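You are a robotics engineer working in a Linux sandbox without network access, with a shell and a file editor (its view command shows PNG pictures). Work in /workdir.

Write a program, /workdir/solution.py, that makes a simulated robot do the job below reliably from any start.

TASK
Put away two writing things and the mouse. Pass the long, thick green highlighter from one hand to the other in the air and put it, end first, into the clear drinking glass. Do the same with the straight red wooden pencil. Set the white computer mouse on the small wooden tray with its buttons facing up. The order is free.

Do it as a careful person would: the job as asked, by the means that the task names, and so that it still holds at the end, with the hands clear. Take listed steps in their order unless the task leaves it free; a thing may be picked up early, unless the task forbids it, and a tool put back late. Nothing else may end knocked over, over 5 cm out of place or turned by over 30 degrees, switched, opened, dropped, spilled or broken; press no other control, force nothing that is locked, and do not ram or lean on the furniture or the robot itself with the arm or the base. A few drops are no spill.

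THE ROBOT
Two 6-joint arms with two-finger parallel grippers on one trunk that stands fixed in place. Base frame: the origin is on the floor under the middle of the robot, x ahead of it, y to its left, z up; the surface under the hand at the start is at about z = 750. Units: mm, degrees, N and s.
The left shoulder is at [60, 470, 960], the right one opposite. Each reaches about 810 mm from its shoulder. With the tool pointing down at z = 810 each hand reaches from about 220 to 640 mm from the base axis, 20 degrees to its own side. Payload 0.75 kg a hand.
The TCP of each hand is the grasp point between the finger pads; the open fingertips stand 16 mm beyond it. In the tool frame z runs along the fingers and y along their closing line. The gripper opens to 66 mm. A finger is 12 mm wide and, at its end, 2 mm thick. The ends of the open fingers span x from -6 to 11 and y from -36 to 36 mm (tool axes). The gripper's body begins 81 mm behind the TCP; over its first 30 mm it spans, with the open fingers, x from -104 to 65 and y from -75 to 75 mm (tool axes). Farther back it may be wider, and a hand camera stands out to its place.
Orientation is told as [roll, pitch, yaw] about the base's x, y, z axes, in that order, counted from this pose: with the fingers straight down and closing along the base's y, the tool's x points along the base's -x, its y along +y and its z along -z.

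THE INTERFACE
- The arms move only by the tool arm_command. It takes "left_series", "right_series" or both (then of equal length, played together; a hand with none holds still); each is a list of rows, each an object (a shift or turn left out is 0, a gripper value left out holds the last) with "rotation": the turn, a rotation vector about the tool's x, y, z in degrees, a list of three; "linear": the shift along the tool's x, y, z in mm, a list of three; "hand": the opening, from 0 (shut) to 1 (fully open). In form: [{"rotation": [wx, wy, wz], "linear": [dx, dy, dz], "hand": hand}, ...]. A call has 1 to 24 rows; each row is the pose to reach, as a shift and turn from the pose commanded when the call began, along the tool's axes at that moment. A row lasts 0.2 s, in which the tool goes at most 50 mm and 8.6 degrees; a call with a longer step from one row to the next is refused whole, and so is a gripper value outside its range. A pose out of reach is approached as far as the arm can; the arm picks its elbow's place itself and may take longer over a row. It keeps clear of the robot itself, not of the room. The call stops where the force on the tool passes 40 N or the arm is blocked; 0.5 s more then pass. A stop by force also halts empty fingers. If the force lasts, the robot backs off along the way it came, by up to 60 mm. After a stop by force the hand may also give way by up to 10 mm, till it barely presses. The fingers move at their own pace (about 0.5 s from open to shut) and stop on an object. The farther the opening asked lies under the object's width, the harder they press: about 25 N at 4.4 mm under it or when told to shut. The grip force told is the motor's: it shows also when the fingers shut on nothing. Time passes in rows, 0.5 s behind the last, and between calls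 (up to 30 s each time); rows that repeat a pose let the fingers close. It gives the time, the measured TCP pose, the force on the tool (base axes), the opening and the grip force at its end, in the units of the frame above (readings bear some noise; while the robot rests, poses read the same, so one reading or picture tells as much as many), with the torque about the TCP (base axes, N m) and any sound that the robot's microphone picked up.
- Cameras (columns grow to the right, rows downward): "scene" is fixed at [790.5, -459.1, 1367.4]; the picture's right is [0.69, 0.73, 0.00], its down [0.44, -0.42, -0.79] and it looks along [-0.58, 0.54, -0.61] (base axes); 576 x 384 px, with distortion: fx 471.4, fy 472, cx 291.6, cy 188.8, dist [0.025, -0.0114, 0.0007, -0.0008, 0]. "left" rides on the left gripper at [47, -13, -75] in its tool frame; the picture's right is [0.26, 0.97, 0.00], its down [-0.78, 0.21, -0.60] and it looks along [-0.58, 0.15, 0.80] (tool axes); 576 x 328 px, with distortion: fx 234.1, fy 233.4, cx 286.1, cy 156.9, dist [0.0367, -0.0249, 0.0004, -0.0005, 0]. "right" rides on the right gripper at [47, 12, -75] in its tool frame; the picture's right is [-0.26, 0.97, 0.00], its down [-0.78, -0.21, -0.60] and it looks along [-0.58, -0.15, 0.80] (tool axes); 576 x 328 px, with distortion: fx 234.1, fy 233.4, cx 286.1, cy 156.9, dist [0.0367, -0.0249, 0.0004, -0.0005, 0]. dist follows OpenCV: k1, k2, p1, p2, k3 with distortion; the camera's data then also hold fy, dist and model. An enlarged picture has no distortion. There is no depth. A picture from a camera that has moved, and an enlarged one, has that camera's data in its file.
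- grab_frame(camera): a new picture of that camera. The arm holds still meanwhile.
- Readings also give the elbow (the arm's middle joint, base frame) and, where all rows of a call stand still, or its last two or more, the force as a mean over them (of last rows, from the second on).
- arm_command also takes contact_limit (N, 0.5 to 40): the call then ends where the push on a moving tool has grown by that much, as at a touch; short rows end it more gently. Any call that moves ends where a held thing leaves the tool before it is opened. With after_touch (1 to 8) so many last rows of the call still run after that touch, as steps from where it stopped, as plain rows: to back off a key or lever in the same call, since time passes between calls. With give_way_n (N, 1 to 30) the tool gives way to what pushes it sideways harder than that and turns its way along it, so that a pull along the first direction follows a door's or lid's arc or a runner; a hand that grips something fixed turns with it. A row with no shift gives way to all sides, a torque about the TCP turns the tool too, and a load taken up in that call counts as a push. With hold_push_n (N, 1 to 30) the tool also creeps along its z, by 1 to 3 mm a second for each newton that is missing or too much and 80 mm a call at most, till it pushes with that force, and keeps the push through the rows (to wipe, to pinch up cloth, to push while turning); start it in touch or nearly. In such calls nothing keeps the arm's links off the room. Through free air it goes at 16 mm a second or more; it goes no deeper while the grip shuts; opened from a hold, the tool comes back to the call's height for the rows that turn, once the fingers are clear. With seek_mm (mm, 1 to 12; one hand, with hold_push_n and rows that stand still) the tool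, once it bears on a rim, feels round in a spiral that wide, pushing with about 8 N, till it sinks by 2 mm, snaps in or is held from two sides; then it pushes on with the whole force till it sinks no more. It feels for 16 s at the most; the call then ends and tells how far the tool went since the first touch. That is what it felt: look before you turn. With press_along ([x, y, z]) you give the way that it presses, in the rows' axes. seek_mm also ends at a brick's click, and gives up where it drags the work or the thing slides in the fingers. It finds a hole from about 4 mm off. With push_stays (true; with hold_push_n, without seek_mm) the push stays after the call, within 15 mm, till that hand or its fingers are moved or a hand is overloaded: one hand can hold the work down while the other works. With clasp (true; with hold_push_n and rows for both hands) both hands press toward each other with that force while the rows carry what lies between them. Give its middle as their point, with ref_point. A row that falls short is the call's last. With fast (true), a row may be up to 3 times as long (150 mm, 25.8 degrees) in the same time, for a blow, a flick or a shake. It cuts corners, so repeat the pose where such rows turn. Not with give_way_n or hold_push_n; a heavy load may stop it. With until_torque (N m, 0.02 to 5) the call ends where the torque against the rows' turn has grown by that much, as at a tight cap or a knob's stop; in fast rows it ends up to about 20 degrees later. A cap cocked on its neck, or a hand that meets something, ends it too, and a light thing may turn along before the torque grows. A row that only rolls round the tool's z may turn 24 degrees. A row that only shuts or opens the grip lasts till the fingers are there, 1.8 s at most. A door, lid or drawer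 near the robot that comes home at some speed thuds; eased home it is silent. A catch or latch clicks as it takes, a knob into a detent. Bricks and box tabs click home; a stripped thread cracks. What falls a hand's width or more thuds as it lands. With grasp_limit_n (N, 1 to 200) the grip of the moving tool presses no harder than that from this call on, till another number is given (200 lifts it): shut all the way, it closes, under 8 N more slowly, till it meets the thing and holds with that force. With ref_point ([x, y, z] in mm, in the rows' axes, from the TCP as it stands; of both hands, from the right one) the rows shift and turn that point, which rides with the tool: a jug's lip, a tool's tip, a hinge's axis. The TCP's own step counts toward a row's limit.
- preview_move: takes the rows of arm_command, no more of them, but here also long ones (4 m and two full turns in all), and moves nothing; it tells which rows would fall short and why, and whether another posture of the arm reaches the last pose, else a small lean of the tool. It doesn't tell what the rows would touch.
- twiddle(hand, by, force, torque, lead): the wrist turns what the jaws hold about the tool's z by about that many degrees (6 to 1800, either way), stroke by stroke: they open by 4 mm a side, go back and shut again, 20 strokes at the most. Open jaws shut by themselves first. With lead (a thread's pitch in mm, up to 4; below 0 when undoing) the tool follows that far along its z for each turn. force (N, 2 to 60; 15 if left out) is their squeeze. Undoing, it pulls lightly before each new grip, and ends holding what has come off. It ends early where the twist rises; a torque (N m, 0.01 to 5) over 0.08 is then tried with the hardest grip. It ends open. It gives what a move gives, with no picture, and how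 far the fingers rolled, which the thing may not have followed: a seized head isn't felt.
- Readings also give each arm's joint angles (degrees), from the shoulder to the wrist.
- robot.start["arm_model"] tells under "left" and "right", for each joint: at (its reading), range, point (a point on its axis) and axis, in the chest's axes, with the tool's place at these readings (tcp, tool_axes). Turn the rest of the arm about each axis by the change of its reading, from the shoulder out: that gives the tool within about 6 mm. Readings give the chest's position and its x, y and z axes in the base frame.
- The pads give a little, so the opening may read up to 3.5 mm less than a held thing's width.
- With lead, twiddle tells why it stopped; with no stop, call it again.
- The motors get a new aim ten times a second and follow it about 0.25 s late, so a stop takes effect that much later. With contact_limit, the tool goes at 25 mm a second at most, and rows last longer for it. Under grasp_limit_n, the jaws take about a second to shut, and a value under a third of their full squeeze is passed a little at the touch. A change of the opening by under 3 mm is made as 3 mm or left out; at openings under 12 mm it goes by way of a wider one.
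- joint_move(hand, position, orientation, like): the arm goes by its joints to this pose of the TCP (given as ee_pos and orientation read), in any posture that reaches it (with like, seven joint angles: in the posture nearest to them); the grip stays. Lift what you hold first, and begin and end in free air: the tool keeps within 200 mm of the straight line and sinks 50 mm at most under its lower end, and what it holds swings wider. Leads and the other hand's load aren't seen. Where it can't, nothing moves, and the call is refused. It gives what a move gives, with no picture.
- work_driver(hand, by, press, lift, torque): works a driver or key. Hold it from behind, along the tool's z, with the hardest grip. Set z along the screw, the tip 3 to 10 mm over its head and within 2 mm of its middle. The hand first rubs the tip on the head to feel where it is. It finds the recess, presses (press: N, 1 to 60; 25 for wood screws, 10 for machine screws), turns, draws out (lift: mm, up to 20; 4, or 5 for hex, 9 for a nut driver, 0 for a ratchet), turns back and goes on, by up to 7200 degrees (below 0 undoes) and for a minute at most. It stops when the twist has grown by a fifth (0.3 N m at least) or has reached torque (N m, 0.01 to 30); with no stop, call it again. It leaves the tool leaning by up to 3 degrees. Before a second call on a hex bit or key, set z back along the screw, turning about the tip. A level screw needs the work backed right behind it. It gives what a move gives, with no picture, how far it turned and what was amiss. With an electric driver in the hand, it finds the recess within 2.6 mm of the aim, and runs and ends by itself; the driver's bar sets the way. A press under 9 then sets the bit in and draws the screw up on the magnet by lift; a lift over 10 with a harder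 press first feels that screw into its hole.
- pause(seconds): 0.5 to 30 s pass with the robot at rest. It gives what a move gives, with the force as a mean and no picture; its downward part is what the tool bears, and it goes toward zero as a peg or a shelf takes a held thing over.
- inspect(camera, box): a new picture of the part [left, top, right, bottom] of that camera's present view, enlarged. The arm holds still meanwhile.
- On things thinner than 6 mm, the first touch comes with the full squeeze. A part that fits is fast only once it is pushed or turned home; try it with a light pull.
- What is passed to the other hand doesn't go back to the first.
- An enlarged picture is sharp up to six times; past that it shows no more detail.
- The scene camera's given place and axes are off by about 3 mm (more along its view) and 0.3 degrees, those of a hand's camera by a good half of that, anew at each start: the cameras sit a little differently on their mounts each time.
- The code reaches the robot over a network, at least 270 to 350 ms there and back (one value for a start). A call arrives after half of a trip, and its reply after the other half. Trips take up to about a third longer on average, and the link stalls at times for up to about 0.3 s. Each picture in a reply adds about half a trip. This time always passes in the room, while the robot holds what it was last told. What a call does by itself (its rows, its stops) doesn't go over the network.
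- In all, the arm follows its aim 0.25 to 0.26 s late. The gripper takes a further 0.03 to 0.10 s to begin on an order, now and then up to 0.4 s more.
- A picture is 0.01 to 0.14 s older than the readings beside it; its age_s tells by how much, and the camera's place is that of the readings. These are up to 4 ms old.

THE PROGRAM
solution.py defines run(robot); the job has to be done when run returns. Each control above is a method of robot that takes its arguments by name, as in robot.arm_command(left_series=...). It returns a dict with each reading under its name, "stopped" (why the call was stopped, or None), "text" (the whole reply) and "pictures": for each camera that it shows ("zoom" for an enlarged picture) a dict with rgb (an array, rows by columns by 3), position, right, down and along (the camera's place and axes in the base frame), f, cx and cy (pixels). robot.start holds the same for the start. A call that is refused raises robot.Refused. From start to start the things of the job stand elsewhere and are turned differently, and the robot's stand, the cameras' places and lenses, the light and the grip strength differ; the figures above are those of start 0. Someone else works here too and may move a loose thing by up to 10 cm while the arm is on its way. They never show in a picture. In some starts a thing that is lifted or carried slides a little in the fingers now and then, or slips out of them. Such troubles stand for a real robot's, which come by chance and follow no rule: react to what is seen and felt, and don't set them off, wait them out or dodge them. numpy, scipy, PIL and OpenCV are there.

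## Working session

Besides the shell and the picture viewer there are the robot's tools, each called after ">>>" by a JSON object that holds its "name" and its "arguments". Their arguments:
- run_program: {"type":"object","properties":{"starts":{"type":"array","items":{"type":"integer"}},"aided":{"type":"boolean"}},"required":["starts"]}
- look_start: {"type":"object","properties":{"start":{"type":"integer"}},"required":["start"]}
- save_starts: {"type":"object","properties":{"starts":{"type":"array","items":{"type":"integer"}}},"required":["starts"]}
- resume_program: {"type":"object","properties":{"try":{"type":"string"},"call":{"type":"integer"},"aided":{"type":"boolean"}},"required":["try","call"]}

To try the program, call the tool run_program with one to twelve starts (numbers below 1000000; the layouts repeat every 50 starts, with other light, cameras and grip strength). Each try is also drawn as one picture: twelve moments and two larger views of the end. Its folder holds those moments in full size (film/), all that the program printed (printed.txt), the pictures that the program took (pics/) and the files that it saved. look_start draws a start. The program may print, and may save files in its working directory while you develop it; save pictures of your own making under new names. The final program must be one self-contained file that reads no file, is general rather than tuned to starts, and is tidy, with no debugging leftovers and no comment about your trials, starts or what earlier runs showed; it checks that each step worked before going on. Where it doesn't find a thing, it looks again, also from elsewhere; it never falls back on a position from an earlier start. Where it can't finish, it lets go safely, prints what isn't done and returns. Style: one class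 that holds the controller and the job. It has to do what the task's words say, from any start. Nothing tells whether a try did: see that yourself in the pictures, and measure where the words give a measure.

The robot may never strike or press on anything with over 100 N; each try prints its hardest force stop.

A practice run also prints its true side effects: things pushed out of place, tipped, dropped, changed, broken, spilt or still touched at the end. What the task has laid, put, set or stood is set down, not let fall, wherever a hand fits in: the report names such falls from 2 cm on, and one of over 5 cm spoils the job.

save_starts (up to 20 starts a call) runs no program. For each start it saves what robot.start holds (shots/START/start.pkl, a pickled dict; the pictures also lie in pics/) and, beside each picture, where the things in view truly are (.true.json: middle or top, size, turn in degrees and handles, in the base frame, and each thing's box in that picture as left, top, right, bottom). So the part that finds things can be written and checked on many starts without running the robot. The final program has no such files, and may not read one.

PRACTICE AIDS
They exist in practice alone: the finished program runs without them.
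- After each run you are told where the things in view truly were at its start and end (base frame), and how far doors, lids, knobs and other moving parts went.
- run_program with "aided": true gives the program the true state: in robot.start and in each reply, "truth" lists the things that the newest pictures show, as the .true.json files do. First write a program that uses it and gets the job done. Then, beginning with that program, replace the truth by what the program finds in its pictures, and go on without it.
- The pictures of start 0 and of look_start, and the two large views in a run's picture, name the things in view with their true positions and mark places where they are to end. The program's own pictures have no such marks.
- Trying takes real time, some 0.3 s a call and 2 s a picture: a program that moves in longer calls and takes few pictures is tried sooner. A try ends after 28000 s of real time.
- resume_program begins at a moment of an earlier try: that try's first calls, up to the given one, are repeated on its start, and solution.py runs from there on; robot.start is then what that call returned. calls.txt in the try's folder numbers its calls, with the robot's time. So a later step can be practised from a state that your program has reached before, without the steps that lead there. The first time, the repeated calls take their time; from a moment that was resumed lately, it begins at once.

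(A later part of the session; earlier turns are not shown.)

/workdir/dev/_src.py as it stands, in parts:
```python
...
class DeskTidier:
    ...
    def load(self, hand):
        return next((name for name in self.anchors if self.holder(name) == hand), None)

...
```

>>> {"name": "run_program", "arguments": {"starts": [1,2,3,4,5,6], "aided": true}}

```text
start 1: the program ran to its end; ended at 841 s after 404 calls; force stops 1, the hardest at 53 N; side effects: glass was pushed out of place; picture: runs/011_start1/film.png
truly, at the start (base frame, mm): highlighter middle [346.0, 266.0, 758.0], turned 4.0 degrees; drinking glass middle [393.0, -76.0, 796.0], turned 66.0 degrees; pencil middle [377.0, 142.0, 754.0], turned -174.0 degrees; computer mouse middle [386.0, 39.0, 761.0], turned -112.0 degrees; wooden tray middle [368.0, -214.0, 756.0], turned 155.0 degrees; menu mouse button middle [411.0, 14.0, 761.0], slid to -0.0 (shut 0.0, open 1.0); main mouse button middle [421.0, 39.0, 761.0], slid to -0.0 (shut 0.0, open 1.0); sponge middle [590.0, -200.0, 766.0]; cassette middle [565.0, 200.0, 756.0], turned -87.0 degrees; patch lead plug middle [531.0, 307.0, 755.0], turned -11.0 degrees; recorder stop key middle [605.0, 326.0, 806.0], slid to -0.0 (shut 0.0, open 3.0); recorder forward key middle [605.0, 353.0, 806.0], slid to -0.0 (shut 0.0, open 3.0)
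truly, at the end (base frame, mm): highlighter middle [324.0, 1.0, 758.0], turned 176.0 degrees; drinking glass middle [435.0, -29.0, 796.0], turned 30.0 degrees; pencil middle [340.0, 30.0, 754.0], turned -180.0 degrees; computer mouse middle [385.0, -197.0, 768.0], turned 63.0 degrees; wooden tray middle [383.0, -199.0, 756.0], turned 153.0 degrees; patch lead middle [543.0, 429.0, 753.0]; recorder record key middle [605.0, 434.0, 806.0], slid to -0.0 (shut 0.0, open 3.0); patch lead plug middle [547.0, 548.0, 755.0], turned -171.0 degrees; recorder play key middle [605.0, 407.0, 806.0], slid to -0.0 (shut 0.0, open 3.0); recorder rewind key middle [605.0, 380.0, 806.0], slid to -0.0 (shut 0.0, open 3.0); main mouse button middle [349.0, -194.0, 769.0], slid to -0.0 (shut 0.0, open 1.0); recorder forward key middle [605.0, 353.0, 806.0], slid to -0.0 (shut 0.0, open 3.0); scroll wheel middle [359.0, -184.0, 771.0], turned to -2.1 degrees (shut 0.0, open 360.0); patch lead plug middle [531.0, 307.0, 755.0], turned -11.0 degrees; recorder stop key middle [605.0, 326.0, 806.0], slid to -0.0 (shut 0.0, open 3.0); menu mouse button middle [361.0, -170.0, 769.0], slid to -0.0 (shut 0.0, open 1.0)
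truly, parts that move: menu mouse button slides from 0 (shut) to 1 (open) mm: -0 at the start, -0 to -0 on the way, -0 at the end; main mouse button slides from 0 (shut) to 1 (open) mm: -0 at the start, -0 to 0.3 on the way, -0 at the end; recorder stop key slides from 0 (shut) to 3 (open) mm: -0 at the start, -0 to -0 on the way, -0 at the end; recorder forward key slides from 0 (shut) to 3 (open) mm: -0 at the start, -0 to -0 on the way, -0 at the end; recorder record key slides from 0 (shut) to 3 (open) mm: -0 at the start, -0 to -0 on the way, -0 at the end; recorder play key slides from 0 (shut) to 3 (open) mm: -0 at the start, -0 to -0 on the way, -0 at the end; recorder rewind key slides from 0 (shut) to 3 (open) mm: -0 at the start, -0 to -0 on the way, -0 at the end; scroll wheel turns from 0 (shut) to 360 (open) degrees: -0 at the start, -2.1 to -0 on the way, -2.1 at the end
the highlighter can't be put into the glass the way it is held
the right hand missed the highlighter
the right hand missed the highlighter
the right hand missed the highlighter
the pencil is not where it was expected
the right hand missed the pencil
the right hand can't get there in a straight line
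the right arm was stopped: stopped in row 17 (right hand): the force on the tool passed its limit at 53 N (the readings are from after the stop); the commanded pose is now the measured one
Not done: highlighter, pencil

start 2: the program ran to its end; ended at 498 s after 290 calls; force stops 0; side effects: none; picture: runs/011_start2/film.png
truly, at the start (base frame, mm): highlighter middle [402.0, 285.0, 758.0], turned 62.0 degrees; drinking glass middle [498.0, -43.0, 796.0], turned 159.0 degrees; pencil middle [331.0, 182.0, 754.0], turned -4.0 degrees; computer mouse middle [455.0, 87.0, 761.0], turned 85.0 degrees; wooden tray middle [341.0, -195.0, 756.0], turned -131.0 degrees; main mouse button middle [421.0, 77.0, 761.0], slid to -0.0 (shut 0.0, open 1.0); scroll wheel middle [427.0, 90.0, 763.0], turned to -0.0 degrees (shut 0.0, open 360.0); menu mouse button middle [424.0, 103.0, 761.0], slid to -0.0 (shut 0.0, open 1.0); sponge middle [590.0, -200.0, 766.0]; cassette middle [565.0, 200.0, 756.0], turned -87.0 degrees; patch lead plug middle [531.0, 307.0, 755.0], turned -11.0 degrees; recorder stop key middle [605.0, 326.0, 806.0], slid to -0.0 (shut 0.0, open 3.0); recorder forward key middle [605.0, 353.0, 806.0], slid to -0.0 (shut 0.0, open 3.0); rechargeable battery middle [700.0, 10.0, 757.0], turned -90.0 degrees; recorder rewind key middle [605.0, 380.0, 806.0], slid to -0.0 (shut 0.0, open 3.0)
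truly, at the end (base frame, mm): highlighter middle [507.0, -44.0, 816.0], turned -28.0 degrees; drinking glass middle [498.0, -43.0, 796.0], turned 159.0 degrees; pencil middle [478.0, -28.0, 832.0], turned 123.0 degrees; computer mouse middle [340.0, -197.0, 768.0], turned 140.0 degrees; wooden tray middle [340.0, -196.0, 756.0], turned -131.0 degrees; main mouse button middle [329.0, -230.0, 769.0], slid to -0.0 (shut 0.0, open 1.0); scroll wheel middle [322.0, -218.0, 771.0], turned to -0.0 degrees (shut 0.0, open 360.0); menu mouse button middle [309.0, -213.0, 769.0], slid to -0.0 (shut 0.0, open 1.0); patch lead middle [543.0, 429.0, 753.0]
truly, parts that move: main mouse button slides from 0 (shut) to 1 (open) mm: -0 at the start, -0 to -0 on the way, -0 at the end; scroll wheel turns from 0 (shut) to 360 (open) degrees: -0 at the start, -0 to -0 on the way, -0 at the end; menu mouse button slides from 0 (shut) to 1 (open) mm: -0 at the start, -0 to -0 on the way, -0 at the end; recorder stop key slides from 0 (shut) to 3 (open) mm: -0 at the start, -0 to -0 on the way, -0 at the end; recorder forward key slides from 0 (shut) to 3 (open) mm: -0 at the start, -0 to -0 on the way, -0 at the end; recorder rewind key slides from 0 (shut) to 3 (open) mm: -0 at the start, -0 to -0 on the way, -0 at the end; recorder record key slides from 0 (shut) to 3 (open) mm: -0 at the start, -0 to -0 on the way, -0 at the end; recorder play key slides from 0 (shut) to 3 (open) mm: -0 at the start, -0 to -0 on the way, -0 at the end
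All three things are put away.

start 3: the program ran to its end; ended at 401 s after 223 calls; force stops 0; side effects: none; picture: runs/011_start3/film.png
truly, at the start (base frame, mm): highlighter middle [529.0, 159.0, 758.0], turned -67.0 degrees; drinking glass middle [566.0, -43.0, 796.0], turned -140.0 degrees; pencil middle [437.0, 98.0, 754.0], turned 114.0 degrees; computer mouse middle [369.0, -75.0, 761.0], turned 12.0 degrees; wooden tray middle [424.0, -246.0, 756.0], turned -162.0 degrees; scroll wheel middle [363.0, -48.0, 763.0], turned to -0.0 degrees (shut 0.0, open 360.0); main mouse button middle [349.0, -46.0, 761.0], slid to -0.0 (shut 0.0, open 1.0); menu mouse button middle [375.0, -40.0, 761.0], slid to -0.0 (shut 0.0, open 1.0); patch lead plug middle [581.0, 207.0, 755.0], turned -11.0 degrees; cassette middle [615.0, 100.0, 756.0], turned -87.0 degrees; recorder stop key middle [655.0, 226.0, 806.0], slid to -0.0 (shut 0.0, open 3.0); recorder forward key middle [655.0, 253.0, 806.0], slid to -0.0 (shut 0.0, open 3.0); recorder rewind key middle [655.0, 280.0, 806.0], slid to -0.0 (shut 0.0, open 3.0); recorder play key middle [655.0, 307.0, 806.0], slid to -0.0 (shut 0.0, open 3.0); patch lead middle [593.0, 329.0, 753.0]; sponge middle [640.0, -300.0, 766.0]
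truly, at the end (base frame, mm): highlighter middle [568.0, -58.0, 819.0], turned -93.0 degrees; drinking glass middle [566.0, -43.0, 796.0], turned -140.0 degrees; pencil middle [555.0, -65.0, 831.0], turned 83.0 degrees; computer mouse middle [422.0, -248.0, 769.0], turned -72.0 degrees; wooden tray middle [423.0, -248.0, 756.0], turned -162.0 degrees; menu mouse button middle [458.0, -250.0, 769.0], slid to -0.0 (shut 0.0, open 1.0); main mouse button middle [450.0, -225.0, 768.0], slid to -0.0 (shut 0.0, open 1.0)
truly, parts that move: scroll wheel turns from 0 (shut) to 360 (open) degrees: -0 at the start, -0 to -0 on the way, -0 at the end; main mouse button slides from 0 (shut) to 1 (open) mm: -0 at the start, -0 to -0 on the way, -0 at the end; menu mouse button slides from 0 (shut) to 1 (open) mm: -0 at the start, -0 to -0 on the way, -0 at the end; recorder stop key slides from 0 (shut) to 3 (open) mm: -0 at the start, -0 to -0 on the way, -0 at the end; recorder forward key slides from 0 (shut) to 3 (open) mm: -0 at the start, -0 to -0 on the way, -0 at the end; recorder rewind key slides from 0 (shut) to 3 (open) mm: -0 at the start, -0 to -0 on the way, -0 at the end; recorder play key slides from 0 (shut) to 3 (open) mm: -0 at the start, -0 to -0 on the way, -0 at the end; recorder record key slides from 0 (shut) to 3 (open) mm: -0 at the start, -0 to -0 on the way, -0 at the end
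All three things are put away.

start 4: the program ran to its end; ended at 373 s after 211 calls; force stops 0; side effects: none; picture: runs/011_start4/film.png
truly, at the start (base frame, mm): highlighter middle [468.0, 123.0, 758.0], turned 59.0 degrees; drinking glass middle [512.0, -99.0, 796.0], turned 110.0 degrees; pencil middle [408.0, 163.0, 754.0], turned -90.0 degrees; computer mouse middle [299.0, 16.0, 761.0], turned 68.0 degrees; wooden tray middle [329.0, -159.0, 756.0], turned -42.0 degrees; main mouse button middle [264.0, 16.0, 761.0], slid to -0.0 (shut 0.0, open 1.0); scroll wheel middle [273.0, 26.0, 763.0], turned to -0.0 degrees (shut 0.0, open 360.0); menu mouse button middle [274.0, 40.0, 761.0], slid to -0.0 (shut 0.0, open 1.0); sponge middle [590.0, -250.0, 766.0]; cassette middle [565.0, 150.0, 756.0], turned -87.0 degrees; patch lead plug middle [531.0, 257.0, 755.0], turned -11.0 degrees
truly, at the end (base frame, mm): highlighter middle [500.0, -91.0, 819.0], turned 149.0 degrees; drinking glass middle [512.0, -99.0, 796.0], turned 110.0 degrees; pencil middle [530.0, -117.0, 833.0], turned -24.0 degrees; computer mouse middle [329.0, -159.0, 768.0], turned 46.0 degrees; wooden tray middle [329.0, -159.0, 756.0], turned -43.0 degrees; patch lead plug middle [547.0, 498.0, 755.0], turned -171.0 degrees; patch lead middle [543.0, 379.0, 753.0]; recorder record key middle [605.0, 384.0, 806.0], slid to -0.0 (shut 0.0, open 3.0); recorder play key middle [605.0, 357.0, 806.0], slid to -0.0 (shut 0.0, open 3.0); recorder rewind key middle [605.0, 330.0, 806.0], slid to -0.0 (shut 0.0, open 3.0); recorder forward key middle [605.0, 303.0, 806.0], slid to -0.0 (shut 0.0, open 3.0); patch lead plug middle [531.0, 257.0, 755.0], turned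 -11.0 degrees; main mouse button middle [296.0, -146.0, 768.0], slid to -0.0 (shut 0.0, open 1.0)
truly, parts that move: main mouse button slides from 0 (shut) to 1 (open) mm: -0 at the start, -0 to -0 on the way, -0 at the end; scroll wheel turns from 0 (shut) to 360 (open) degrees: -0 at the start, -0 to -0 on the way, -0 at the end; menu mouse button slides from 0 (shut) to 1 (open) mm: -0 at the start, -0 to -0 on the way, -0 at the end; recorder record key slides from 0 (shut) to 3 (open) mm: -0 at the start, -0 to -0 on the way, -0 at the end; recorder play key slides from 0 (shut) to 3 (open) mm: -0 at the start, -0 to -0 on the way, -0 at the end; recorder rewind key slides from 0 (shut) to 3 (open) mm: -0 at the start, -0 to -0 on the way, -0 at the end; recorder forward key slides from 0 (shut) to 3 (open) mm: -0 at the start, -0 to -0 on the way, -0 at the end; recorder stop key slides from 0 (shut) to 3 (open) mm: -0 at the start, -0 to -0 on the way, -0 at the end
All three things are put away.

start 5: the program ran to its end; ended at 383 s after 219 calls; force stops 0; side effects: none; picture: runs/011_start5/film.png
truly, at the start (base frame, mm): highlighter middle [448.0, 79.0, 758.0], turned -137.0 degrees; drinking glass middle [506.0, -60.0, 796.0], turned -67.0 degrees; pencil middle [311.0, 240.0, 754.0], turned 116.0 degrees; computer mouse middle [350.0, -16.0, 761.0], turned 3.0 degrees; wooden tray middle [438.0, -267.0, 756.0], turned 4.0 degrees; scroll wheel middle [349.0, 12.0, 763.0], turned to -0.0 degrees (shut 0.0, open 360.0); main mouse button middle [335.0, 16.0, 761.0], slid to -0.0 (shut 0.0, open 1.0); menu mouse button middle [362.0, 17.0, 761.0], slid to -0.0 (shut 0.0, open 1.0); sponge middle [590.0, -250.0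, 766.0]; patch lead plug middle [531.0, 257.0, 755.0], turned -11.0 degrees; cassette middle [565.0, 150.0, 756.0], turned -87.0 degrees; recorder stop key middle [605.0, 276.0, 806.0], slid to -0.0 (shut 0.0, open 3.0); recorder forward key middle [605.0, 303.0, 806.0], slid to -0.0 (shut 0.0, open 3.0); recorder rewind key middle [605.0, 330.0, 806.0], slid to -0.0 (shut 0.0, open 3.0); recorder play key middle [605.0, 357.0, 806.0], slid to -0.0 (shut 0.0, open 3.0)
truly, at the end (base frame, mm): highlighter middle [507.0, -68.0, 816.0], turned -99.0 degrees; drinking glass middle [506.0, -60.0, 796.0], turned -67.0 degrees; pencil middle [492.0, -81.0, 832.0], turned 83.0 degrees; computer mouse middle [439.0, -267.0, 768.0], turned -86.0 degrees; wooden tray middle [439.0, -267.0, 756.0], turned 4.0 degrees; patch lead plug middle [547.0, 498.0, 755.0], turned -171.0 degrees; menu mouse button middle [473.0, -278.0, 770.0], slid to -0.0 (shut 0.0, open 1.0); recorder record key middle [605.0, 384.0, 806.0], slid to -0.0 (shut 0.0, open 3.0); patch lead middle [543.0, 379.0, 753.0]; recorder play key middle [605.0, 357.0, 806.0], slid to -0.0 (shut 0.0, open 3.0); main mouse button middle [471.0, -251.0, 769.0], slid to -0.0 (shut 0.0, open 1.0); recorder rewind key middle [605.0, 330.0, 806.0], slid to -0.0 (shut 0.0, open 3.0); recorder forward key middle [605.0, 303.0, 806.0], slid to -0.0 (shut 0.0, open 3.0); patch lead plug middle [531.0, 257.0, 755.0], turned -11.0 degrees; recorder stop key middle [605.0, 276.0, 806.0], slid to -0.0 (shut 0.0, open 3.0)
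truly, parts that move: scroll wheel turns from 0 (shut) to 360 (open) degrees: -0 at the start, -0 to -0 on the way, -0 at the end; main mouse button slides from 0 (shut) to 1 (open) mm: -0 at the start, -0 to -0 on the way, -0 at the end; menu mouse button slides from 0 (shut) to 1 (open) mm: -0 at the start, -0 to -0 on the way, -0 at the end; recorder stop key slides from 0 (shut) to 3 (open) mm: -0 at the start, -0 to -0 on the way, -0 at the end; recorder forward key slides from 0 (shut) to 3 (open) mm: -0 at the start, -0 to -0 on the way, -0 at the end; recorder rewind key slides from 0 (shut) to 3 (open) mm: -0 at the start, -0 to -0 on the way, -0 at the end; recorder play key slides from 0 (shut) to 3 (open) mm: -0 at the start, -0 to -0 on the way, -0 at the end; recorder record key slides from 0 (shut) to 3 (open) mm: -0 at the start, -0 to -0 on the way, -0 at the end
All three things are put away.

start 6: the program ran to its end; ended at 421 s after 235 calls; force stops 0; side effects: none; picture: runs/011_start6/film.png
truly, at the start (base frame, mm): highlighter middle [500.0, 137.0, 758.0], turned -81.0 degrees; drinking glass middle [531.0, -4.0, 796.0], turned 138.0 degrees; pencil middle [377.0, 206.0, 754.0], turned -156.0 degrees; computer mouse middle [367.0, -9.0, 761.0], turned 89.0 degrees; wooden tray middle [432.0, -125.0, 756.0], turned -176.0 degrees; main mouse button middle [334.0, -22.0, 761.0], slid to -0.0 (shut 0.0, open 1.0); menu mouse button middle [334.0, 5.0, 761.0], slid to -0.0 (shut 0.0, open 1.0)
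truly, at the end (base frame, mm): highlighter middle [518.0, -3.0, 818.0], turned 174.0 degrees; drinking glass middle [531.0, -4.0, 796.0], turned 138.0 degrees; pencil middle [507.0, -14.0, 833.0], turned 177.0 degrees; computer mouse middle [431.0, -127.0, 768.0], turned -86.0 degrees; wooden tray middle [432.0, -126.0, 756.0], turned -176.0 degrees
truly, parts that move: main mouse button slides from 0 (shut) to 1 (open) mm: -0 at the start, -0 to -0 on the way, -0 at the end; menu mouse button slides from 0 (shut) to 1 (open) mm: -0 at the start, -0 to -0 on the way, -0 at the end; scroll wheel turns from 0 (shut) to 360 (open) degrees: -0 at the start, -0 to -0 on the way, -0 at the end; recorder stop key slides from 0 (shut) to 3 (open) mm: -0 at the start, -0 to -0 on the way, -0 at the end; recorder forward key slides from 0 (shut) to 3 (open) mm: -0 at the start, -0 to -0 on the way, -0 at the end; recorder rewind key slides from 0 (shut) to 3 (open) mm: -0 at the start, -0 to -0 on the way, -0 at the end; recorder play key slides from 0 (shut) to 3 (open) mm: -0 at the start, -0 to -0 on the way, -0 at the end; recorder record key slides from 0 (shut) to 3 (open) mm: -0 at the start, -0 to -0 on the way, -0 at the end
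the highlighter is not where it was expected
All three things are put away.
```

```bash
cd /workdir; python3 dev/s.py 11
```

```text
== 011_start1
[66 128s] DONE set_aside ['mouse'] cpu 0
[190 332s]   adopt glass left True [724. 192. 750.] sup 0.61 (array([723.9, 189.6, 750. ]), [1.0, -0.0, 0.0])
[197 357s] slide right [288.7  -0.1 761.2] miss [  7.1 -10.9  90.9] [-2.3  4.8  5.6] q [ 80  39  88 -58  64 -59] w 15.8 F [-3.3, -15.1, 4.1] cpu 0.0
[199 363s] DONE set_aside ['highlighter'] cpu 1
[199 363s]   !! insert ['highlighter'] the highlighter can't be put into the glass the way it is held
[200 366s] slide right [ 243.9  -21.2 1047.5] miss [-20.8 -19.9 100.3] [-1.6  4.2  6.5] q [ 91  20  64 -59 103 -77] w 30.8 F [1.2, -16.5, -8.8] cpu 0.0
[206 377s]   adopt glass scene True [436. -30. 750.] sup 0.99 (array([436.9, -29.6, 750. ]), [1.0, 0.0, -0.0])
[218 426s] slide right [299.1   2.  790.2] miss [ -2.7 -12.7  58.8] [-0.7 -1.1  3.6] q [ 71  36  81 -25  60  92] w 30.8 F [-2.1, -6.6, 2.6] cpu 0.0
[225 437s] slide right [299.2   2.  773.2] miss [ 8.5  6.1 76.7] [-3.5 -2.8  4.6] q [ 70  38  78 -26  58  93] w 30.8 F [-3.9, -11.8, 2.7] cpu 0.0
[227 442s] slide right [299.2   2.2 766.7] miss [ 8.3 -9.3 96.6] [-1.2 -4.5  6.4] q [ 71  35  80 -28  61  96] w 30.8 F [0.6, 4.2, 6.7] cpu 0.0
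[228 443s]   !! pick ['highlighter', 'right'] the right hand missed the highlighter
[230 449s] slide right [283.8  -7.  911.8] miss [ -6.8 -14.   94.7] [-0.5 -4.9  5.9] q [ 76  23  74 -30  79  98] w 24.0 F [0.4, -2.1, -9.3] cpu 0.0
[245 489s] slide right [300.9   2.  789.3] miss [ 6.8  6.9 78.7] [-5.1 -2.8  4.3] q [ 66  37  74 -12  62  81] w 31.0 F [-9.4, -17.3, 1.1] cpu 0.0
[252 500s] slide right [301.    2.1 772.3] miss [ 8.1  6.3 77.9] [-4.9 -2.8  4.2] q [ 66  38  75 -12  60  81] w 31.0 F [-8.7, -17.8, 1.7] cpu 0.0
[254 505s] slide right [300.7   2.3 765.8] miss [ 8.6 -9.7 97.1] [-2.6 -4.7  6. ] q [ 66  36  77 -15  62  84] w 31.0 F [1.4, 6.2, 5.4] cpu 0.0
[255 506s]   !! pick ['highlighter', 'right'] the right hand missed the highlighter
[257 512s] slide right [295.   -9.3 912. ] miss [ -6.2 -15.5  94.9] [-1.5 -4.8  5.4] q [ 70  23  71 -18  80  89] w 24.0 F [0.9, -1.7, -9.1] cpu 0.0
[272 566s] slide right [299.2   2.2 790.1] miss [ -1.6 -12.7  59.6] [-0.8 -1.1  3.8] q [ 70  36  81 -25  60  92] w 31.0 F [1.3, 5.5, 5.4] cpu 0.1
[279 577s] slide right [299.3   2.1 773.1] miss [ 7.5  5.3 76.6] [-3.6 -2.7  4.4] q [ 70  38  78 -26  58  93] w 31.0 F [-5.7, -18.1, 1.6] cpu 0.0
[281 581s] slide right [299.2   2.3 766.6] miss [ 6.8 -8.4 96.3] [-1.4 -4.6  5.9] q [ 71  35  80 -28  61  95] w 31.0 F [0.1, 3.8, 5.5] cpu 0.0
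[282 583s]   !! pick ['highlighter', 'right'] the right hand missed the highlighter
[284 589s] slide right [282.2  -5.8 911.1] miss [ -6.1 -15.2  94.2] [-0.5 -5.   6. ] q [ 76  23  74 -30  79  98] w 24.0 F [0.5, -2.2, -9.2] cpu 0.0
[302 619s]   !! verify [] the pencil is not where it was expected
[305 627s] slide right [ 231.1 -494.3 1206.8] miss [-70.6 -19.6  26.8] [-1.6 -4.8  6. ] q [-38 -38  87  10 126 -19] w 24.0 F [0.4, 3.6, -14.5] cpu 0.0
[310 628s]   adopt pencil scene True [420. 162. 754.] sup 1.00 (array([428.7, 163.5, 754. ]), [-0.99, -0.11, -0.0])
[344 695s] slide right [379.  -35.4 929.4] miss [-159.3 -275.    21.8] [-18.1 -41.7 -13.9] q [ 31  -8 125  16  84 114] w 66.0 F [1.9, -0.4, 7.0] cpu 0.1
[354 715s] slide right [368.7 -20.2 920.8] miss [-159.3 -288.9   11.5] [-18.  -41.8 -13.4] q [ 33  -8 128  16  80 114] w 66.0 F [2.7, -0.9, 7.4] cpu 0.1
[364 736s] slide right [369.3 -20.3 922.4] miss [-162.7 -288.1   12. ] [-17.  -42.4 -13. ] q [ 33  -8 128  16  81 114] w 66.0 F [0.6, 1.0, 6.4] cpu 0.1
[365 738s]   !! hand_over ['pencil'] the right hand missed the pencil
[367 744s] slide right [ 230.1 -311.   983.3] miss [ -46.5 -275.8  171.3] [-18.8 -44.  -15.5] q [ -3 -46 115 -34 101  50] w 24.0 F [-2.5, -3.8, -8.0] cpu 0.0
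[381 776s]   !! slide ['right'] the right hand can't get there in a straight line
[382 782s] slide right [ 319.5 -535.5  858.7] miss [ -47.1 -410.5  211. ] [-17.7 -33.2  18.3] q [-50  30  57 -47  93  74] w 66.0 F [-14.9, 15.5, -8.4] cpu 0.0
[393 808s] STOP stopped in row 17 (right hand): the force on the tool passed its limit at 53 N (the readings are from after the stop); the commanded pose is now the measured one
[393 808s]   !! send ['right'] the right arm was stopped: stopped in row 17 (right hand): the force on the tool passed its limit at 53 N (the readings are from after the 
[394 810s] slide right [ 354.1 -233.6  824.7] miss [-4.1 -4.5 -2.8] [ 0.4 -0.8  1.4] q [15 45 95 48 93 95] w 61.2 F [-4.4, -0.4, -7.4] cpu 0.0
[402 835s] DONE set_aside ['pencil'] cpu 1
== 011_start2
[97 170s] DONE set_aside ['mouse'] cpu 0
[290 497s]   adopt pencil scene True [524.4 -47.2 835.3] sup 0.00 (array([485.8, -31.1, 838.5]), [-0.33, 0.51, 0.79])
== 011_start3
== 011_start4
== 011_start5
[162 273s]   adopt pencil scene True [304. 250. 754.] sup 1.00 (array([308.5, 243.7, 754. ]), [-0.45, 0.89, 0.0])
[179 300s] slid penc [-0.2 -0.2 -3.5] 2 deg
== 011_start6
[88 160s]   !! verify [] the highlighter is not where it was expected
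[95 169s]   adopt highlighter scene True [524.  212.  758.5] sup 0.99 (array([522.7, 217.7, 758.5]), [0.21, -0.98, 0.0])
[235 420s]   adopt pencil scene True [556.4  -4.6 835.2] sup 0.00 (array([502.5, -14.7, 841.8]), [0.61, -0.01, -0.79])
```

View /workdir/runs/011_start1/film.png

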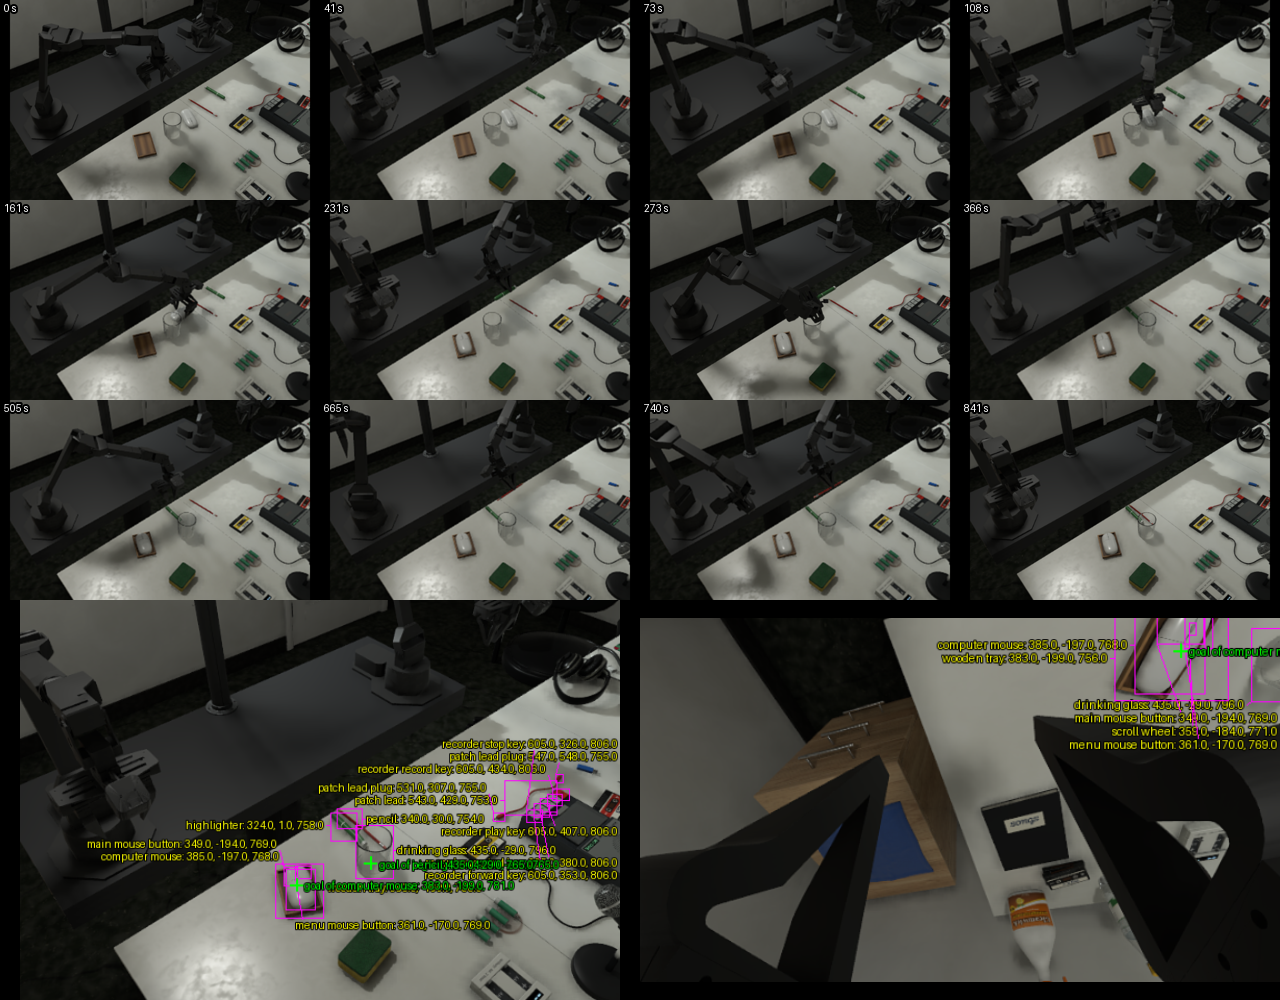

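```bash
cd /workdir && sed -n '/CAL/,/DONE put_mouse/p' runs/011_start1/dbg.txt | grep -v held | cut -c1-190 | tail -12; echo ...; awk -F'[[ ]' '$2>66 && $2<200' runs/011_start1/dbg.txt | grep -v "held\|adopt.*False" | grep -v "see left sur [0-3] \|see right sur [0-3] " | cut -c1-190
```

```text
[57 110s] slide left [383.6  40.6 772.6] miss [-0.1  0.4  0.4] [-0.1 -0.   0.2] q [ 56  46  77 -10  50  35] w 66.0 F [7.9, -11.1, -8.2] cpu 0.0
[58 110s]   see left sur 1 mous 0.90[ 0.9 -0.  -0.4] penc 1.00[ 0.1  0.2 -0.3]
[59 112s] slide left [382.8  40.6 768.6] miss [ 0.9  1.3 -1.1] [-0.2 -0.1 -0.1] q [ 56  46  77 -10  49  36] w 66.0 F [-2.8, 4.5, 8.9] cpu 0.0
[60 113s] grip left 0 -> 57.0 25.5
[60 113s]   attach mouse left [-0.7  0.  17.8] [-0.98, 0.0, 0.18]
[62 115s]   see left sur 1 mous 0.75[-0.2 -0.2 -0. ] penc 1.00[-0.6 -0.1 -0. ]
[62 115s] DONE pick ['mouse', 'left'] cpu 1
[63 121s] travel left [340.1  33.9 803.4] miss [ 1.2  0.7 -1.8] [ 0.1  0.1 -0.4] q [ 56  39  82   4  51 -41] w 57.0 F [12.3, -16.8, -6.9] cpu 0.0
[64 124s] slide left [340.1  33.9 766.4] miss [0.3 1.  2.3] [ 0.  0. -0.] q [ 56  43  83   4  47 -42] w 57.0 F [0.7, -0.8, 14.1] cpu 0.0
[65 125s] grip left 60.8 -> 61.2 0.7
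[66 128s] DONE set_aside ['mouse'] cpu 0
[66 128s] DONE put_mouse [] cpu 2
...
[67 128s]   see scene sur 0 glas 1.00[ 0. -0. -0.] tray 1.00[-0.   0.1  0. ]
[67 128s] DONE find ['tray'] cpu 0
[68 128s]   see scene sur 0 glas 0.99[-0.  0. -0.] mous 0.85[-0.2 -0.6  0. ] penc 1.00[-0. -0. -0.] tray 1.00[0.  0.1 0. ]
[68 128s] DONE find ['mouse'] cpu 0
[68 128s] DONE plan_grasp ['mouse'] cpu 0
[70 136s] travel left [ 299.9  470.  1080. ] miss [0.3 1.  2.7] [-0.3 -0.2  0. ] q [  1 -22 108  -3  94  -2] w 61.0 F [3.7, -0.8, -5.7] cpu 0.1
[71 138s] grip right 66.0 -> 66.0 0.0
[73 145s] travel right [339.9  36.4 811. ] miss [ 0.3  1.6 -1.7] [ 0.2  0.1 -0.5] q [ 61  59  43   0  79 -27] w 66.0 F [-14.8, -25.9, 2.1] cpu 0.1
[74 145s]   see right sur 4 high 0.99[-0.1 -0.8 -1.9] mous 0.90[-0.6 -0.9 -1.8] penc 1.00[-0.2 -0.9 -1.9]
[75 147s] grip right 66 -> 66.0 0.0
[80 154s] slide right [340.2  37.2 788. ] miss [1.  0.3 0.3] [ 0.2 -0.1 -0.1] q [ 61  60  44   0  77 -27] w 66.0 F [18.1, 30.8, -5.5] cpu 0.0
[85 161s] slide right [340.3  37.5 771. ] miss [-0.3 -0.1 -1.1] [-0.1 -0.1 -0. ] q [ 61  61  45   0  75 -27] w 66.0 F [-10.8, -17.0, 3.7] cpu 0.0
[87 163s] slide right [340.3  37.4 767. ] miss [ 0.5 -0.5 -1.4] [0.1 0.2 0. ] q [ 61  62  45   0  75 -27] w 66.0 F [-14.0, -24.9, 4.1] cpu 0.0
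[88 164s] grip right 0 -> 57.0 25.8
[88 164s]   attach mouse right [ 6.6  0.  15.6] [1.0, 0.0, 0.0]
[90 166s] DONE pick ['mouse', 'right'] cpu 1
[93 179s] travel right [ 378.  -217.6  799.6] miss [2.3 1.3 1.1] [-0.4 -0.   0.6] q [ 38  27 106   2  48  63] w 57.0 F [-11.2, -8.6, 3.2] cpu 0.6
[95 179s]   see scene sur 1 glas 1.00[-0.   0.1  0. ] mous 1.00[ 0.5 -0.2 -0.8] tray 1.00[ 0.2  0.1 -0. ]
[99 186s] slide right [ 377.4 -217.6  784. ] miss [-0.4 -0.4 -0.9] [0.  0.  0.2] q [ 38  28 107   1  45  64] w 57.0 F [6.2, 4.7, -2.5] cpu 0.0
[101 186s]   see scene sur 4 glas 1.00[ 0.  0. -0.] mous 1.00[-0.  -0.5 -0.1] tray 1.00[ 0.2 -0.2 -0. ]
[102 189s] slide right [ 377.5 -217.8  773.8] miss [-1.4 -0.9  0.4] [0.3 0.1 0.2] q [ 39  30 107   0  44  65] w 57.0 F [-2.6, -3.2, 9.0] cpu 0.0
[103 192s] grip right 60.8 -> 61.0 0.1
[105 194s]   adopt mouse right True [ 370.5 -215.8  759. ] sup 0.94 (array([ 369.9, -215.9,  760.1]), [-0.91, 0.41, 0.01])
[105 194s] DONE check_home ['mouse', 'right'] cpu 0
[105 194s] DONE put_mouse [] cpu 3
[106 194s]   see scene sur 3 glas 1.00[-0.4 -0.  -0. ] mous 1.00[ 0.9 -0.3 -2. ] penc 1.00[-0.  0.  0.] tray 1.00[0.3 0.1 0. ]
[106 194s] DONE find ['glass'] cpu 0
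[107 194s]   see scene sur 0 high 0.99[0.1 0.  0. ] penc 1.00[ 0.  0. -0.]
[107 194s] DONE find ['highlighter'] cpu 0
[107 194s] DONE plan_grasp ['highlighter'] cpu 0
[108 201s] travel right [ 299.9 -470.  1080. ] miss [-1.  -0.4  1.7] [ 0.4 -0.1  0. ] q [  0 -22 108   0  95   2] w 61.0 F [1.1, 2.0, -8.7] cpu 0.0
[109 202s] grip left 66.0 -> 66.0 0.0
[110 207s] travel left [326.7 264.6 810.9] miss [ 2.7 -2.4  1.9] [ 0.2 -0.4  0.2] q [ 39  16 122  -3  42  40] w 66.0 F [-9.3, 7.3, 3.9] cpu 0.0
[112 209s] grip left 31 -> 31.0 0.0
[113 211s] slide left [326.3 264.3 788. ] miss [1.  0.6 0.7] [-0.  -0.2  0.3] q [ 39  19 123  -3  38  40] w 31.0 F [2.6, -2.6, 6.8] cpu 0.0
[115 213s] slide left [326.3 264.  771. ] miss [-0.   1.   0.6] [-0.   0.3 -0.6] q [ 39  22 123  -3  35  40] w 31.0 F [-0.2, -0.1, 5.5] cpu 0.0
[117 215s] slide left [326.3 264.1 764.5] miss [ 0.1 -0.1  2.1] [ 0.2 -0.   0.1] q [ 39  23 124  -3  34  40] w 31.5 F [4.9, -4.8, 15.0] cpu 0.0
[118 217s] grip left 0 -> 14.8 26.2
[118 217s]   attach highlighter left [-22.   -0.    8.1] [-1.0, -0.0, 0.0]
[120 219s] DONE pick ['highlighter', 'left'] cpu 1
[120 219s] DONE plan_meeting ['highlighter'] cpu 1
[121 223s] grip right 66.0 -> 66.0 0.0
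[123 230s] travel left [364.3  43.2 920.8] miss [ 0.1 -1.   0.7] [-0.   0.   0.2] q [ 70  28  89 -55  57   5] w 14.8 F [-5.2, 15.6, 0.9] cpu 0.1
[125 230s]   see scene sur 2 glas 1.00[ 0. -0.  0.] high 0.99[-0.6  0.4  1. ] penc 1.00[-0.1 -0.  -0. ]
[127 240s] travel right [397.8 -69.7 946.2] miss [ 0.7  0.4 -0.7] [ 0.2 -0.3 -0. ] q [ 31  38  74  60  84 125] w 66.0 F [-18.5, -11.0, 0.7] cpu 0.1
[129 240s]   see left sur 12 high 0.99[ 2.  -0.1  0.9]
[130 244s] slide right [381.1 -49.3 930.9] miss [ 0.   0.1 -0.4] [-0.4 -0.  -0.6] q [ 34  38  77  62  79 123] w 66.0 F [18.9, 11.0, -4.4] cpu 0.0
[134 248s] slide right [370.6 -33.9 919.8] miss [ 0.4 -0.1 -1.3] [-0.1 -0.3 -0.1] q [ 36  40  77  63  77 123] w 66.0 F [-16.0, -10.5, 1.1] cpu 0.0
[142 257s] slide right [370.6 -33.8 919.4] miss [0.7 0.3 0.8] [-0.2  0.1 -0.1] q [ 36  40  77  63  77 123] w 66.0 F [9.7, 7.4, -0.7] cpu 0.0
[143 259s] grip right 0 -> 15.8 26.1
[143 259s]   attach highlighter right [33.6 -0.  37.7] [-0.71, 0.0, -0.71]
[144 261s] grip left 45 -> 44.8 0.1
[145 263s] slide left [324.7  39.3 961.3] miss [-2.1  0.9 -1.2] [0.5 0.3 0.4] q [ 75  23  89 -52  64   3] w 44.8 F [6.3, -17.0, -3.7] cpu 0.0
[149 272s] travel left [ 299.9  470.  1080. ] miss [ 1.  -1.   1.5] [ 0.1 -0.3 -0. ] q [  1 -22 108  -3  94  -2] w 44.8 F [1.9, -1.1, -8.2] cpu 0.1
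[149 272s] DONE hand_over ['highlighter'] cpu 3
[150 272s]   see scene sur 1 mous 0.97[-0.1 -0.   0. ] penc 1.00[-0. -0.  0.] tray 1.00[-0.  0. -0.]
[161 281s] grip left 66.0 -> 65.8 0.0
[162 286s] travel left [344.8  28.  995.7] miss [ 1.3 -0.3 -1. ] [-0.2  0.1 -0. ] q [58 35 51 -3 92 -3] w 65.8 F [-13.5, 22.8, -8.3] cpu 0.0
[164 288s] grip left 66.0 -> 65.8 0.2
[165 290s] travel left [308.2  62.2 995.9] miss [1.1 1.  0. ] [-0.2 -0.1  0.3] q [60 23 71 -3 84 -4] w 65.8 F [11.1, -19.9, 5.4] cpu 0.0
[167 293s] grip left 66.0 -> 65.8 0.1
[168 295s] travel left [276.1  -3.8 995.9] miss [-1.2 -1.6 -0.1] [ 0.1  0.2 -0.1] q [67 34 53 -3 91 -3] w 65.8 F [-9.9, 23.8, -7.2] cpu 0.0
[170 297s] grip left 66.0 -> 65.8 0.1
[171 300s] travel left [403.6  94.4 995.9] miss [ 0.8 -0.6 -0.1] [0.2 0.3 0.4] q [49 31 58 -2 89 -4] w 65.8 F [-15.7, 16.9, -7.4] cpu 0.0
[173 302s] grip left 66.0 -> 65.8 0.2
[174 304s] travel left [362.9  26.6 995.9] miss [ 0.8 -0.3 -0.2] [-0.2  0.  -0.4] q [57 38 45 -3 94 -3] w 65.8 F [-15.3, 23.6, -8.6] cpu 0.0
[176 306s] grip left 66.0 -> 65.8 0.0
[177 310s] travel left [296.5 216.8 995.9] miss [ 1.5  1.  -0.1] [-0.2  0.   0.2] q [ 48  -2 105  -3  75  -4] w 65.8 F [8.8, -12.0, 3.2] cpu 0.0
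[179 313s] grip left 66.0 -> 65.8 0.1
[180 315s] travel left [425.6 208.7 995.9] miss [ 0.5 -0.3  1.1] [ 0.2  0.1 -0.2] q [37 17 80 -2 81 -3] w 65.8 F [-14.0, 10.6, -5.8] cpu 0.0
[182 317s] grip left 66.0 -> 65.8 0.1
[183 321s] travel left [239.6 -18.2 995.9] miss [-1.2 -0.9  0.2] [0.2 0.2 0.2] q [71 33 54 -2 91 -3] w 65.8 F [-7.6, 22.8, -8.5] cpu 0.0
[185 323s] grip left 66.0 -> 65.8 0.0
[186 325s] travel left [ 321.2   -7.1 1028. ] miss [-0.1  1.6  1.2] [ 0.3 -0.2 -0.5] q [62 28 57 -2 80 -3] w 65.8 F [8.9, -19.7, 5.0] cpu 0.0
[188 328s] grip left 66.0 -> 65.8 0.0
[189 332s] travel left [279.2 362.  995.9] miss [-0.3  0.1 -0.7] [0.3 0.3 0.1] q [ 27 -21 124  -2  75  -5] w 65.8 F [10.4, -6.4, -0.4] cpu 0.0
[190 332s]   adopt glass left True [724. 192. 750.] sup 0.61 (array([723.9, 189.6, 750. ]), [1.0, -0.0, 0.0])
[190 332s] DONE find ['glass'] cpu 5
[191 336s] travel left [ 299.9  470.  1080. ] miss [-0.2  1.3  2.5] [-0.1 -0.3 -0.3] q [  1 -22 108  -3  94  -2] w 65.8 F [-8.7, -1.2, -9.0] cpu 0.0
[195 353s] travel right [288.7  -0.1 798.2] miss [ 6.9 -4.8 53.7] [-1.3  3.2  4. ] q [ 80  39  87 -57  63 -62] w 15.8 F [0.8, 4.2, 4.3] cpu 0.2
[197 357s] slide right [288.7  -0.1 761.2] miss [  7.1 -10.9  90.9] [-2.3  4.8  5.6] q [ 80  39  88 -58  64 -59] w 15.8 F [-3.3, -15.1, 4.1] cpu 0.0
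[198 360s] grip right 31 -> 30.8 0.1
[199 363s] DONE set_aside ['highlighter'] cpu 1
```

```bash
cd /workdir && python3 - <<'E'
import pickle,re,glob
L=pickle.load(open('runs/011_start1/log.pkl','rb'))
for n in (192,193,194,195,196):
    k,kw,r=L[n]; print(n,k,len(kw.get('right_series',[])),r['right_ee_pos'],r['right_joint angles']); print('   ',r['text'][:420].replace('\n',' | '))
print(list(L[195][2].keys()))
import collections
C=collections.Counter()
for f in glob.glob('runs/01[01]_start*/log.pkl'):
    for i,(k,kw,r) in enumerate(pickle.load(open(f,'rb'))):
        if k=='arm_command':
            t=r['text'].split('time:')[0]
            C[(re.sub(r'[-\d.]+','#',t)[:260])]+=1
for t,c in C.most_common(12): print(c,repr(t))
E
```

```text
192 arm_command 20 [348.3, -27.4, 899.0] [47.6, 46.4, 0.0, 52.7, 25.5, 91.4, 75.2]
    time: 341.7 | left_ee_pos: [302.1, 475.7, 1082.2] | left_orientation: [2.8, -0.1, -2.6] | left_ft_force: [-5.8, -0.5, -4.6] | left_torque: [-0.03, -0.33, -0.01] | left_grip_width: 65.8 | left_grip_force: 0.0 | left_joint angles: [1.0, -22.2, 0.0, 108.1, -2.8, 93.9, -1.8] | left_elbow: [2.1, 471.0, 1260.0] | right_ee_pos: [348.3, -27.4, 899.0] | right_orientation: [-4.3, 27.1, -30.4] | right_ft_force: [-19.6, -20.4, -0.2] | right_torque: [0.
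193 arm_command 20 [318.9, -15.6, 874.0] [67.5, 45.3, 0.0, 57.9, -19.0, 85.7, -13.1]
    time: 346.6 | left_ee_pos: [302.3, 475.8, 1082.6] | left_orientation: [2.9, -0.2, -2.5] | left_ft_force: [-5.7, -1.0, -2.7] | left_torque: [-0.05, -0.3, 0.01] | left_grip_width: 65.8 | left_grip_force: 0.1 | left_joint angles: [1.0, -22.1, 0.0, 108.0, -2.9, 94.0, -1.8] | left_elbow: [2.1, 471.0, 1260.0] | right_ee_pos: [318.9, -15.6, 874.0] | right_orientation: [-16.3, 13.0, 81.6] | right_ft_force: [11.3, 26.5, 0.8] | right_torque: [-0.25, 
194 arm_command 20 [297.1, -7.3, 854.6] [79.4, 38.4, 0.0, 86.4, -56.5, 62.9, -62.4]
    time: 351.5 | left_ee_pos: [302.5, 475.9, 1082.7] | left_orientation: [2.9, -0.1, -2.5] | left_ft_force: [-3.8, -0.9, -2.5] | left_torque: [0.0, -0.19, -0.01] | left_grip_width: 65.8 | left_grip_force: 0.1 | left_joint angles: [0.9, -22.1, 0.0, 107.9, -2.9, 94.0, -1.8] | left_elbow: [2.1, 471.0, 1260.0] | right_ee_pos: [297.1, -7.3, 854.6] | right_orientation: [-4.4, 48.3, 170.8] | right_ft_force: [4.9, 20.0, -0.5] | right_torque: [-0.22, -
195 arm_command 6 [296.7, -7.4, 850.5] [79.5, 38.9, 0.0, 86.5, -57.0, 62.6, -62.4]
    time: 352.9 | left_ee_pos: [302.4, 476.1, 1082.7] | left_orientation: [2.9, -0.1, -2.5] | left_ft_force: [-3.2, 0.3, -1.8] | left_torque: [0.0, -0.16, -0.01] | left_grip_width: 65.8 | left_grip_force: 0.0 | left_joint angles: [0.9, -22.1, 0.0, 107.9, -2.9, 94.0, -1.8] | left_elbow: [2.1, 471.0, 1260.0] | right_ee_pos: [296.7, -7.4, 850.5] | right_orientation: [-3.7, 48.5, 171.8] | right_ft_force: [0.8, 4.2, 4.3] | right_torque: [-0.26, -0.0
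196 arm_command 20 [296.8, -13.9, 850.8] [79.9, 38.8, 0.0, 87.6, -58.4, 64.0, -59.1]
    time: 356.2 | left_ee_pos: [302.4, 476.1, 1082.7] | left_orientation: [2.9, -0.1, -2.5] | left_ft_force: [-2.6, -0.1, -0.5] | left_torque: [-0.04, -0.12, 0.01] | left_grip_width: 65.8 | left_grip_force: 0.1 | left_joint angles: [0.9, -22.1, 0.0, 107.9, -2.9, 94.0, -1.8] | left_elbow: [2.1, 471.0, 1260.0] | right_ee_pos: [296.8, -13.9, 850.8] | right_orientation: [-4.8, 50.1, 169.1] | right_ft_force: [-4.5, -15.4, 3.9] | right_torque: [-0.18
['stopped', 'text', 'time', 'left_ee_pos', 'left_orientation', 'left_ft_force', 'left_torque', 'left_grip_width', 'left_grip_force', 'left_joint angles', 'left_elbow', 'right_ee_pos', 'right_orientation', 'right_ft_force', 'right_torque', 'right_grip_width', 'right_grip_force', 'right_joint angles', 'right_elbow', 'right hand out of reach, approached as far as the arm can', "right joints allow a turn about the tool's z of", 'chest position', 'chest axes', 'truth']
1103 ''
```

```bash
cd /workdir && python3 - <<'E'
import pickle,re,glob
L=pickle.load(open('runs/011_start1/log.pkl','rb'))
base=set(L[1][2].keys())
for n in (192,193,194,195,196,197,200):
    k,kw,r=L[n]; print(n,{a:b for a,b in r.items() if a not in base and a!='truth'})
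print(L[195][2]['text'][-700:])
import collections
C=collections.Counter()
for f in glob.glob('runs/01[01]_start*/log.pkl'):
    for i,(k,kw,r) in enumerate(pickle.load(open(f,'rb'))):
        if k=='arm_command':
            for a in r:
                if a not in base: C[a,f[5:16]]+=1
print(C)
E
```

```text
192 {"right joints allow a turn about the tool's z of": [100.0, -250.0]}
193 {"right joints allow a turn about the tool's z of": [180.0, -160.0]}
194 {"right joints allow a turn about the tool's z of": [230.0, -110.0]}
195 {'right hand out of reach, approached as far as the arm can': "row 2 (row 2: the arm would meet the robot's body; short by 6.0 mm and 0.0 degrees)", "right joints allow a turn about the tool's z of": [230.0, 0.0]}
196 {'right hand out of reach, approached as far as the arm can': "row 12 (row 12: the arm would meet the robot's body; short by 7.0 mm and 0.0 degrees)", "right joints allow a turn about the tool's z of": [230.0, -110.0]}
197 {'left_mean force': [-2.88, -0.63, -0.68], 'right_mean force': [-3.26, -15.83, 3.95], "right joints allow a turn about the tool's z of": [230.0, -110.0]}
200 {"right joints allow a turn about the tool's z of": [250.0, -90.0]}
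_force: 0.0
left_joint angles: [0.9, -22.1, 0.0, 107.9, -2.9, 94.0, -1.8]
left_elbow: [2.1, 471.0, 1260.0]
right_ee_pos: [296.7, -7.4, 850.5]
right_orientation: [-3.7, 48.5, 171.8]
right_ft_force: [0.8, 4.2, 4.3]
right_torque: [-0.26, -0.07, -0.28]
right_grip_width: 15.8
right_grip_force: 25.8
right_joint angles: [79.5, 38.9, 0.0, 86.5, -57.0, 62.6, -62.4]
right_elbow: [103.0, -239.1, 1156.1]
right hand out of reach, approached as far as the arm can: row 2 (row 2: the arm would meet the robot's body; short by 6.0 mm and 0.0 degrees)
right joints allow a turn about the tool's z of: [230.0, 0.0]
chest position: [-0.1, -0.0, 960.0]
chest axes: [[1.0, 0.0, 0.0], [0.0, 1.0, 0.0], [0.0, 0.0, 1.0]]
Counter({("right joints allow a turn about the tool's z of", '011_start1/'): 183, ("right joints allow a turn about the tool's z of", '011_start2/'): 93, ("left joints allow a turn about the tool's z of", '011_start1/'): 92, ("right joints allow a turn about the tool's z of", '011_start3/'): 91, ("right joints allow a turn about the tool's z of", '011_start6/'): 86, ("right joints allow a turn about the tool's z of", '011_start4/'): 77, ("right joints allow a turn about the tool's z of", '010_start0/'): 76, ("left joints allow a turn about the tool's z of", '011_start2/'): 74, ("right joints allow a turn about the tool's z of", '011_start5/'): 73, ("left joints allow a turn about the tool's z of", '011_start6/'): 56, ("left joints allow a turn about the tool's z of", '011_start5/'): 55, ('left_mean force', '011_start1/'): 50, ('right_mean force', '011_start1/'): 50, ("left joints allow a turn about the tool's z of", '011_start4/'): 50, ("left joints allow a turn about the tool's z of", '010_start0/'): 49, ("left joints allow a turn about the tool's z of", '011_start3/'): 48, ('left_mean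 force', '011_start2/'): 27, ('right_mean force', '011_start2/'): 27, ('left_mean force', '011_start6/'): 23, ('right_mean force', '011_start6/'): 23, ('left_mean force', '011_start5/'): 22, ('right_mean force', '011_start5/'): 22, ('left_mean force', '011_start3/'): 20, ('right_mean force', '011_start3/'): 20, ('left_mean force', '011_start4/'): 20, ('right_mean force', '011_start4/'): 20, ('left_mean force', '010_start0/'): 18, ('right_mean force', '010_start0/'): 18, ('right hand out of reach, approached as far as the arm can', '011_start1/'): 12, ('stops so far', '011_start1/'): 11, ('heard', '011_start1/'): 1, ('stopped in row 17 (right hand)', '011_start1/'): 1})
```

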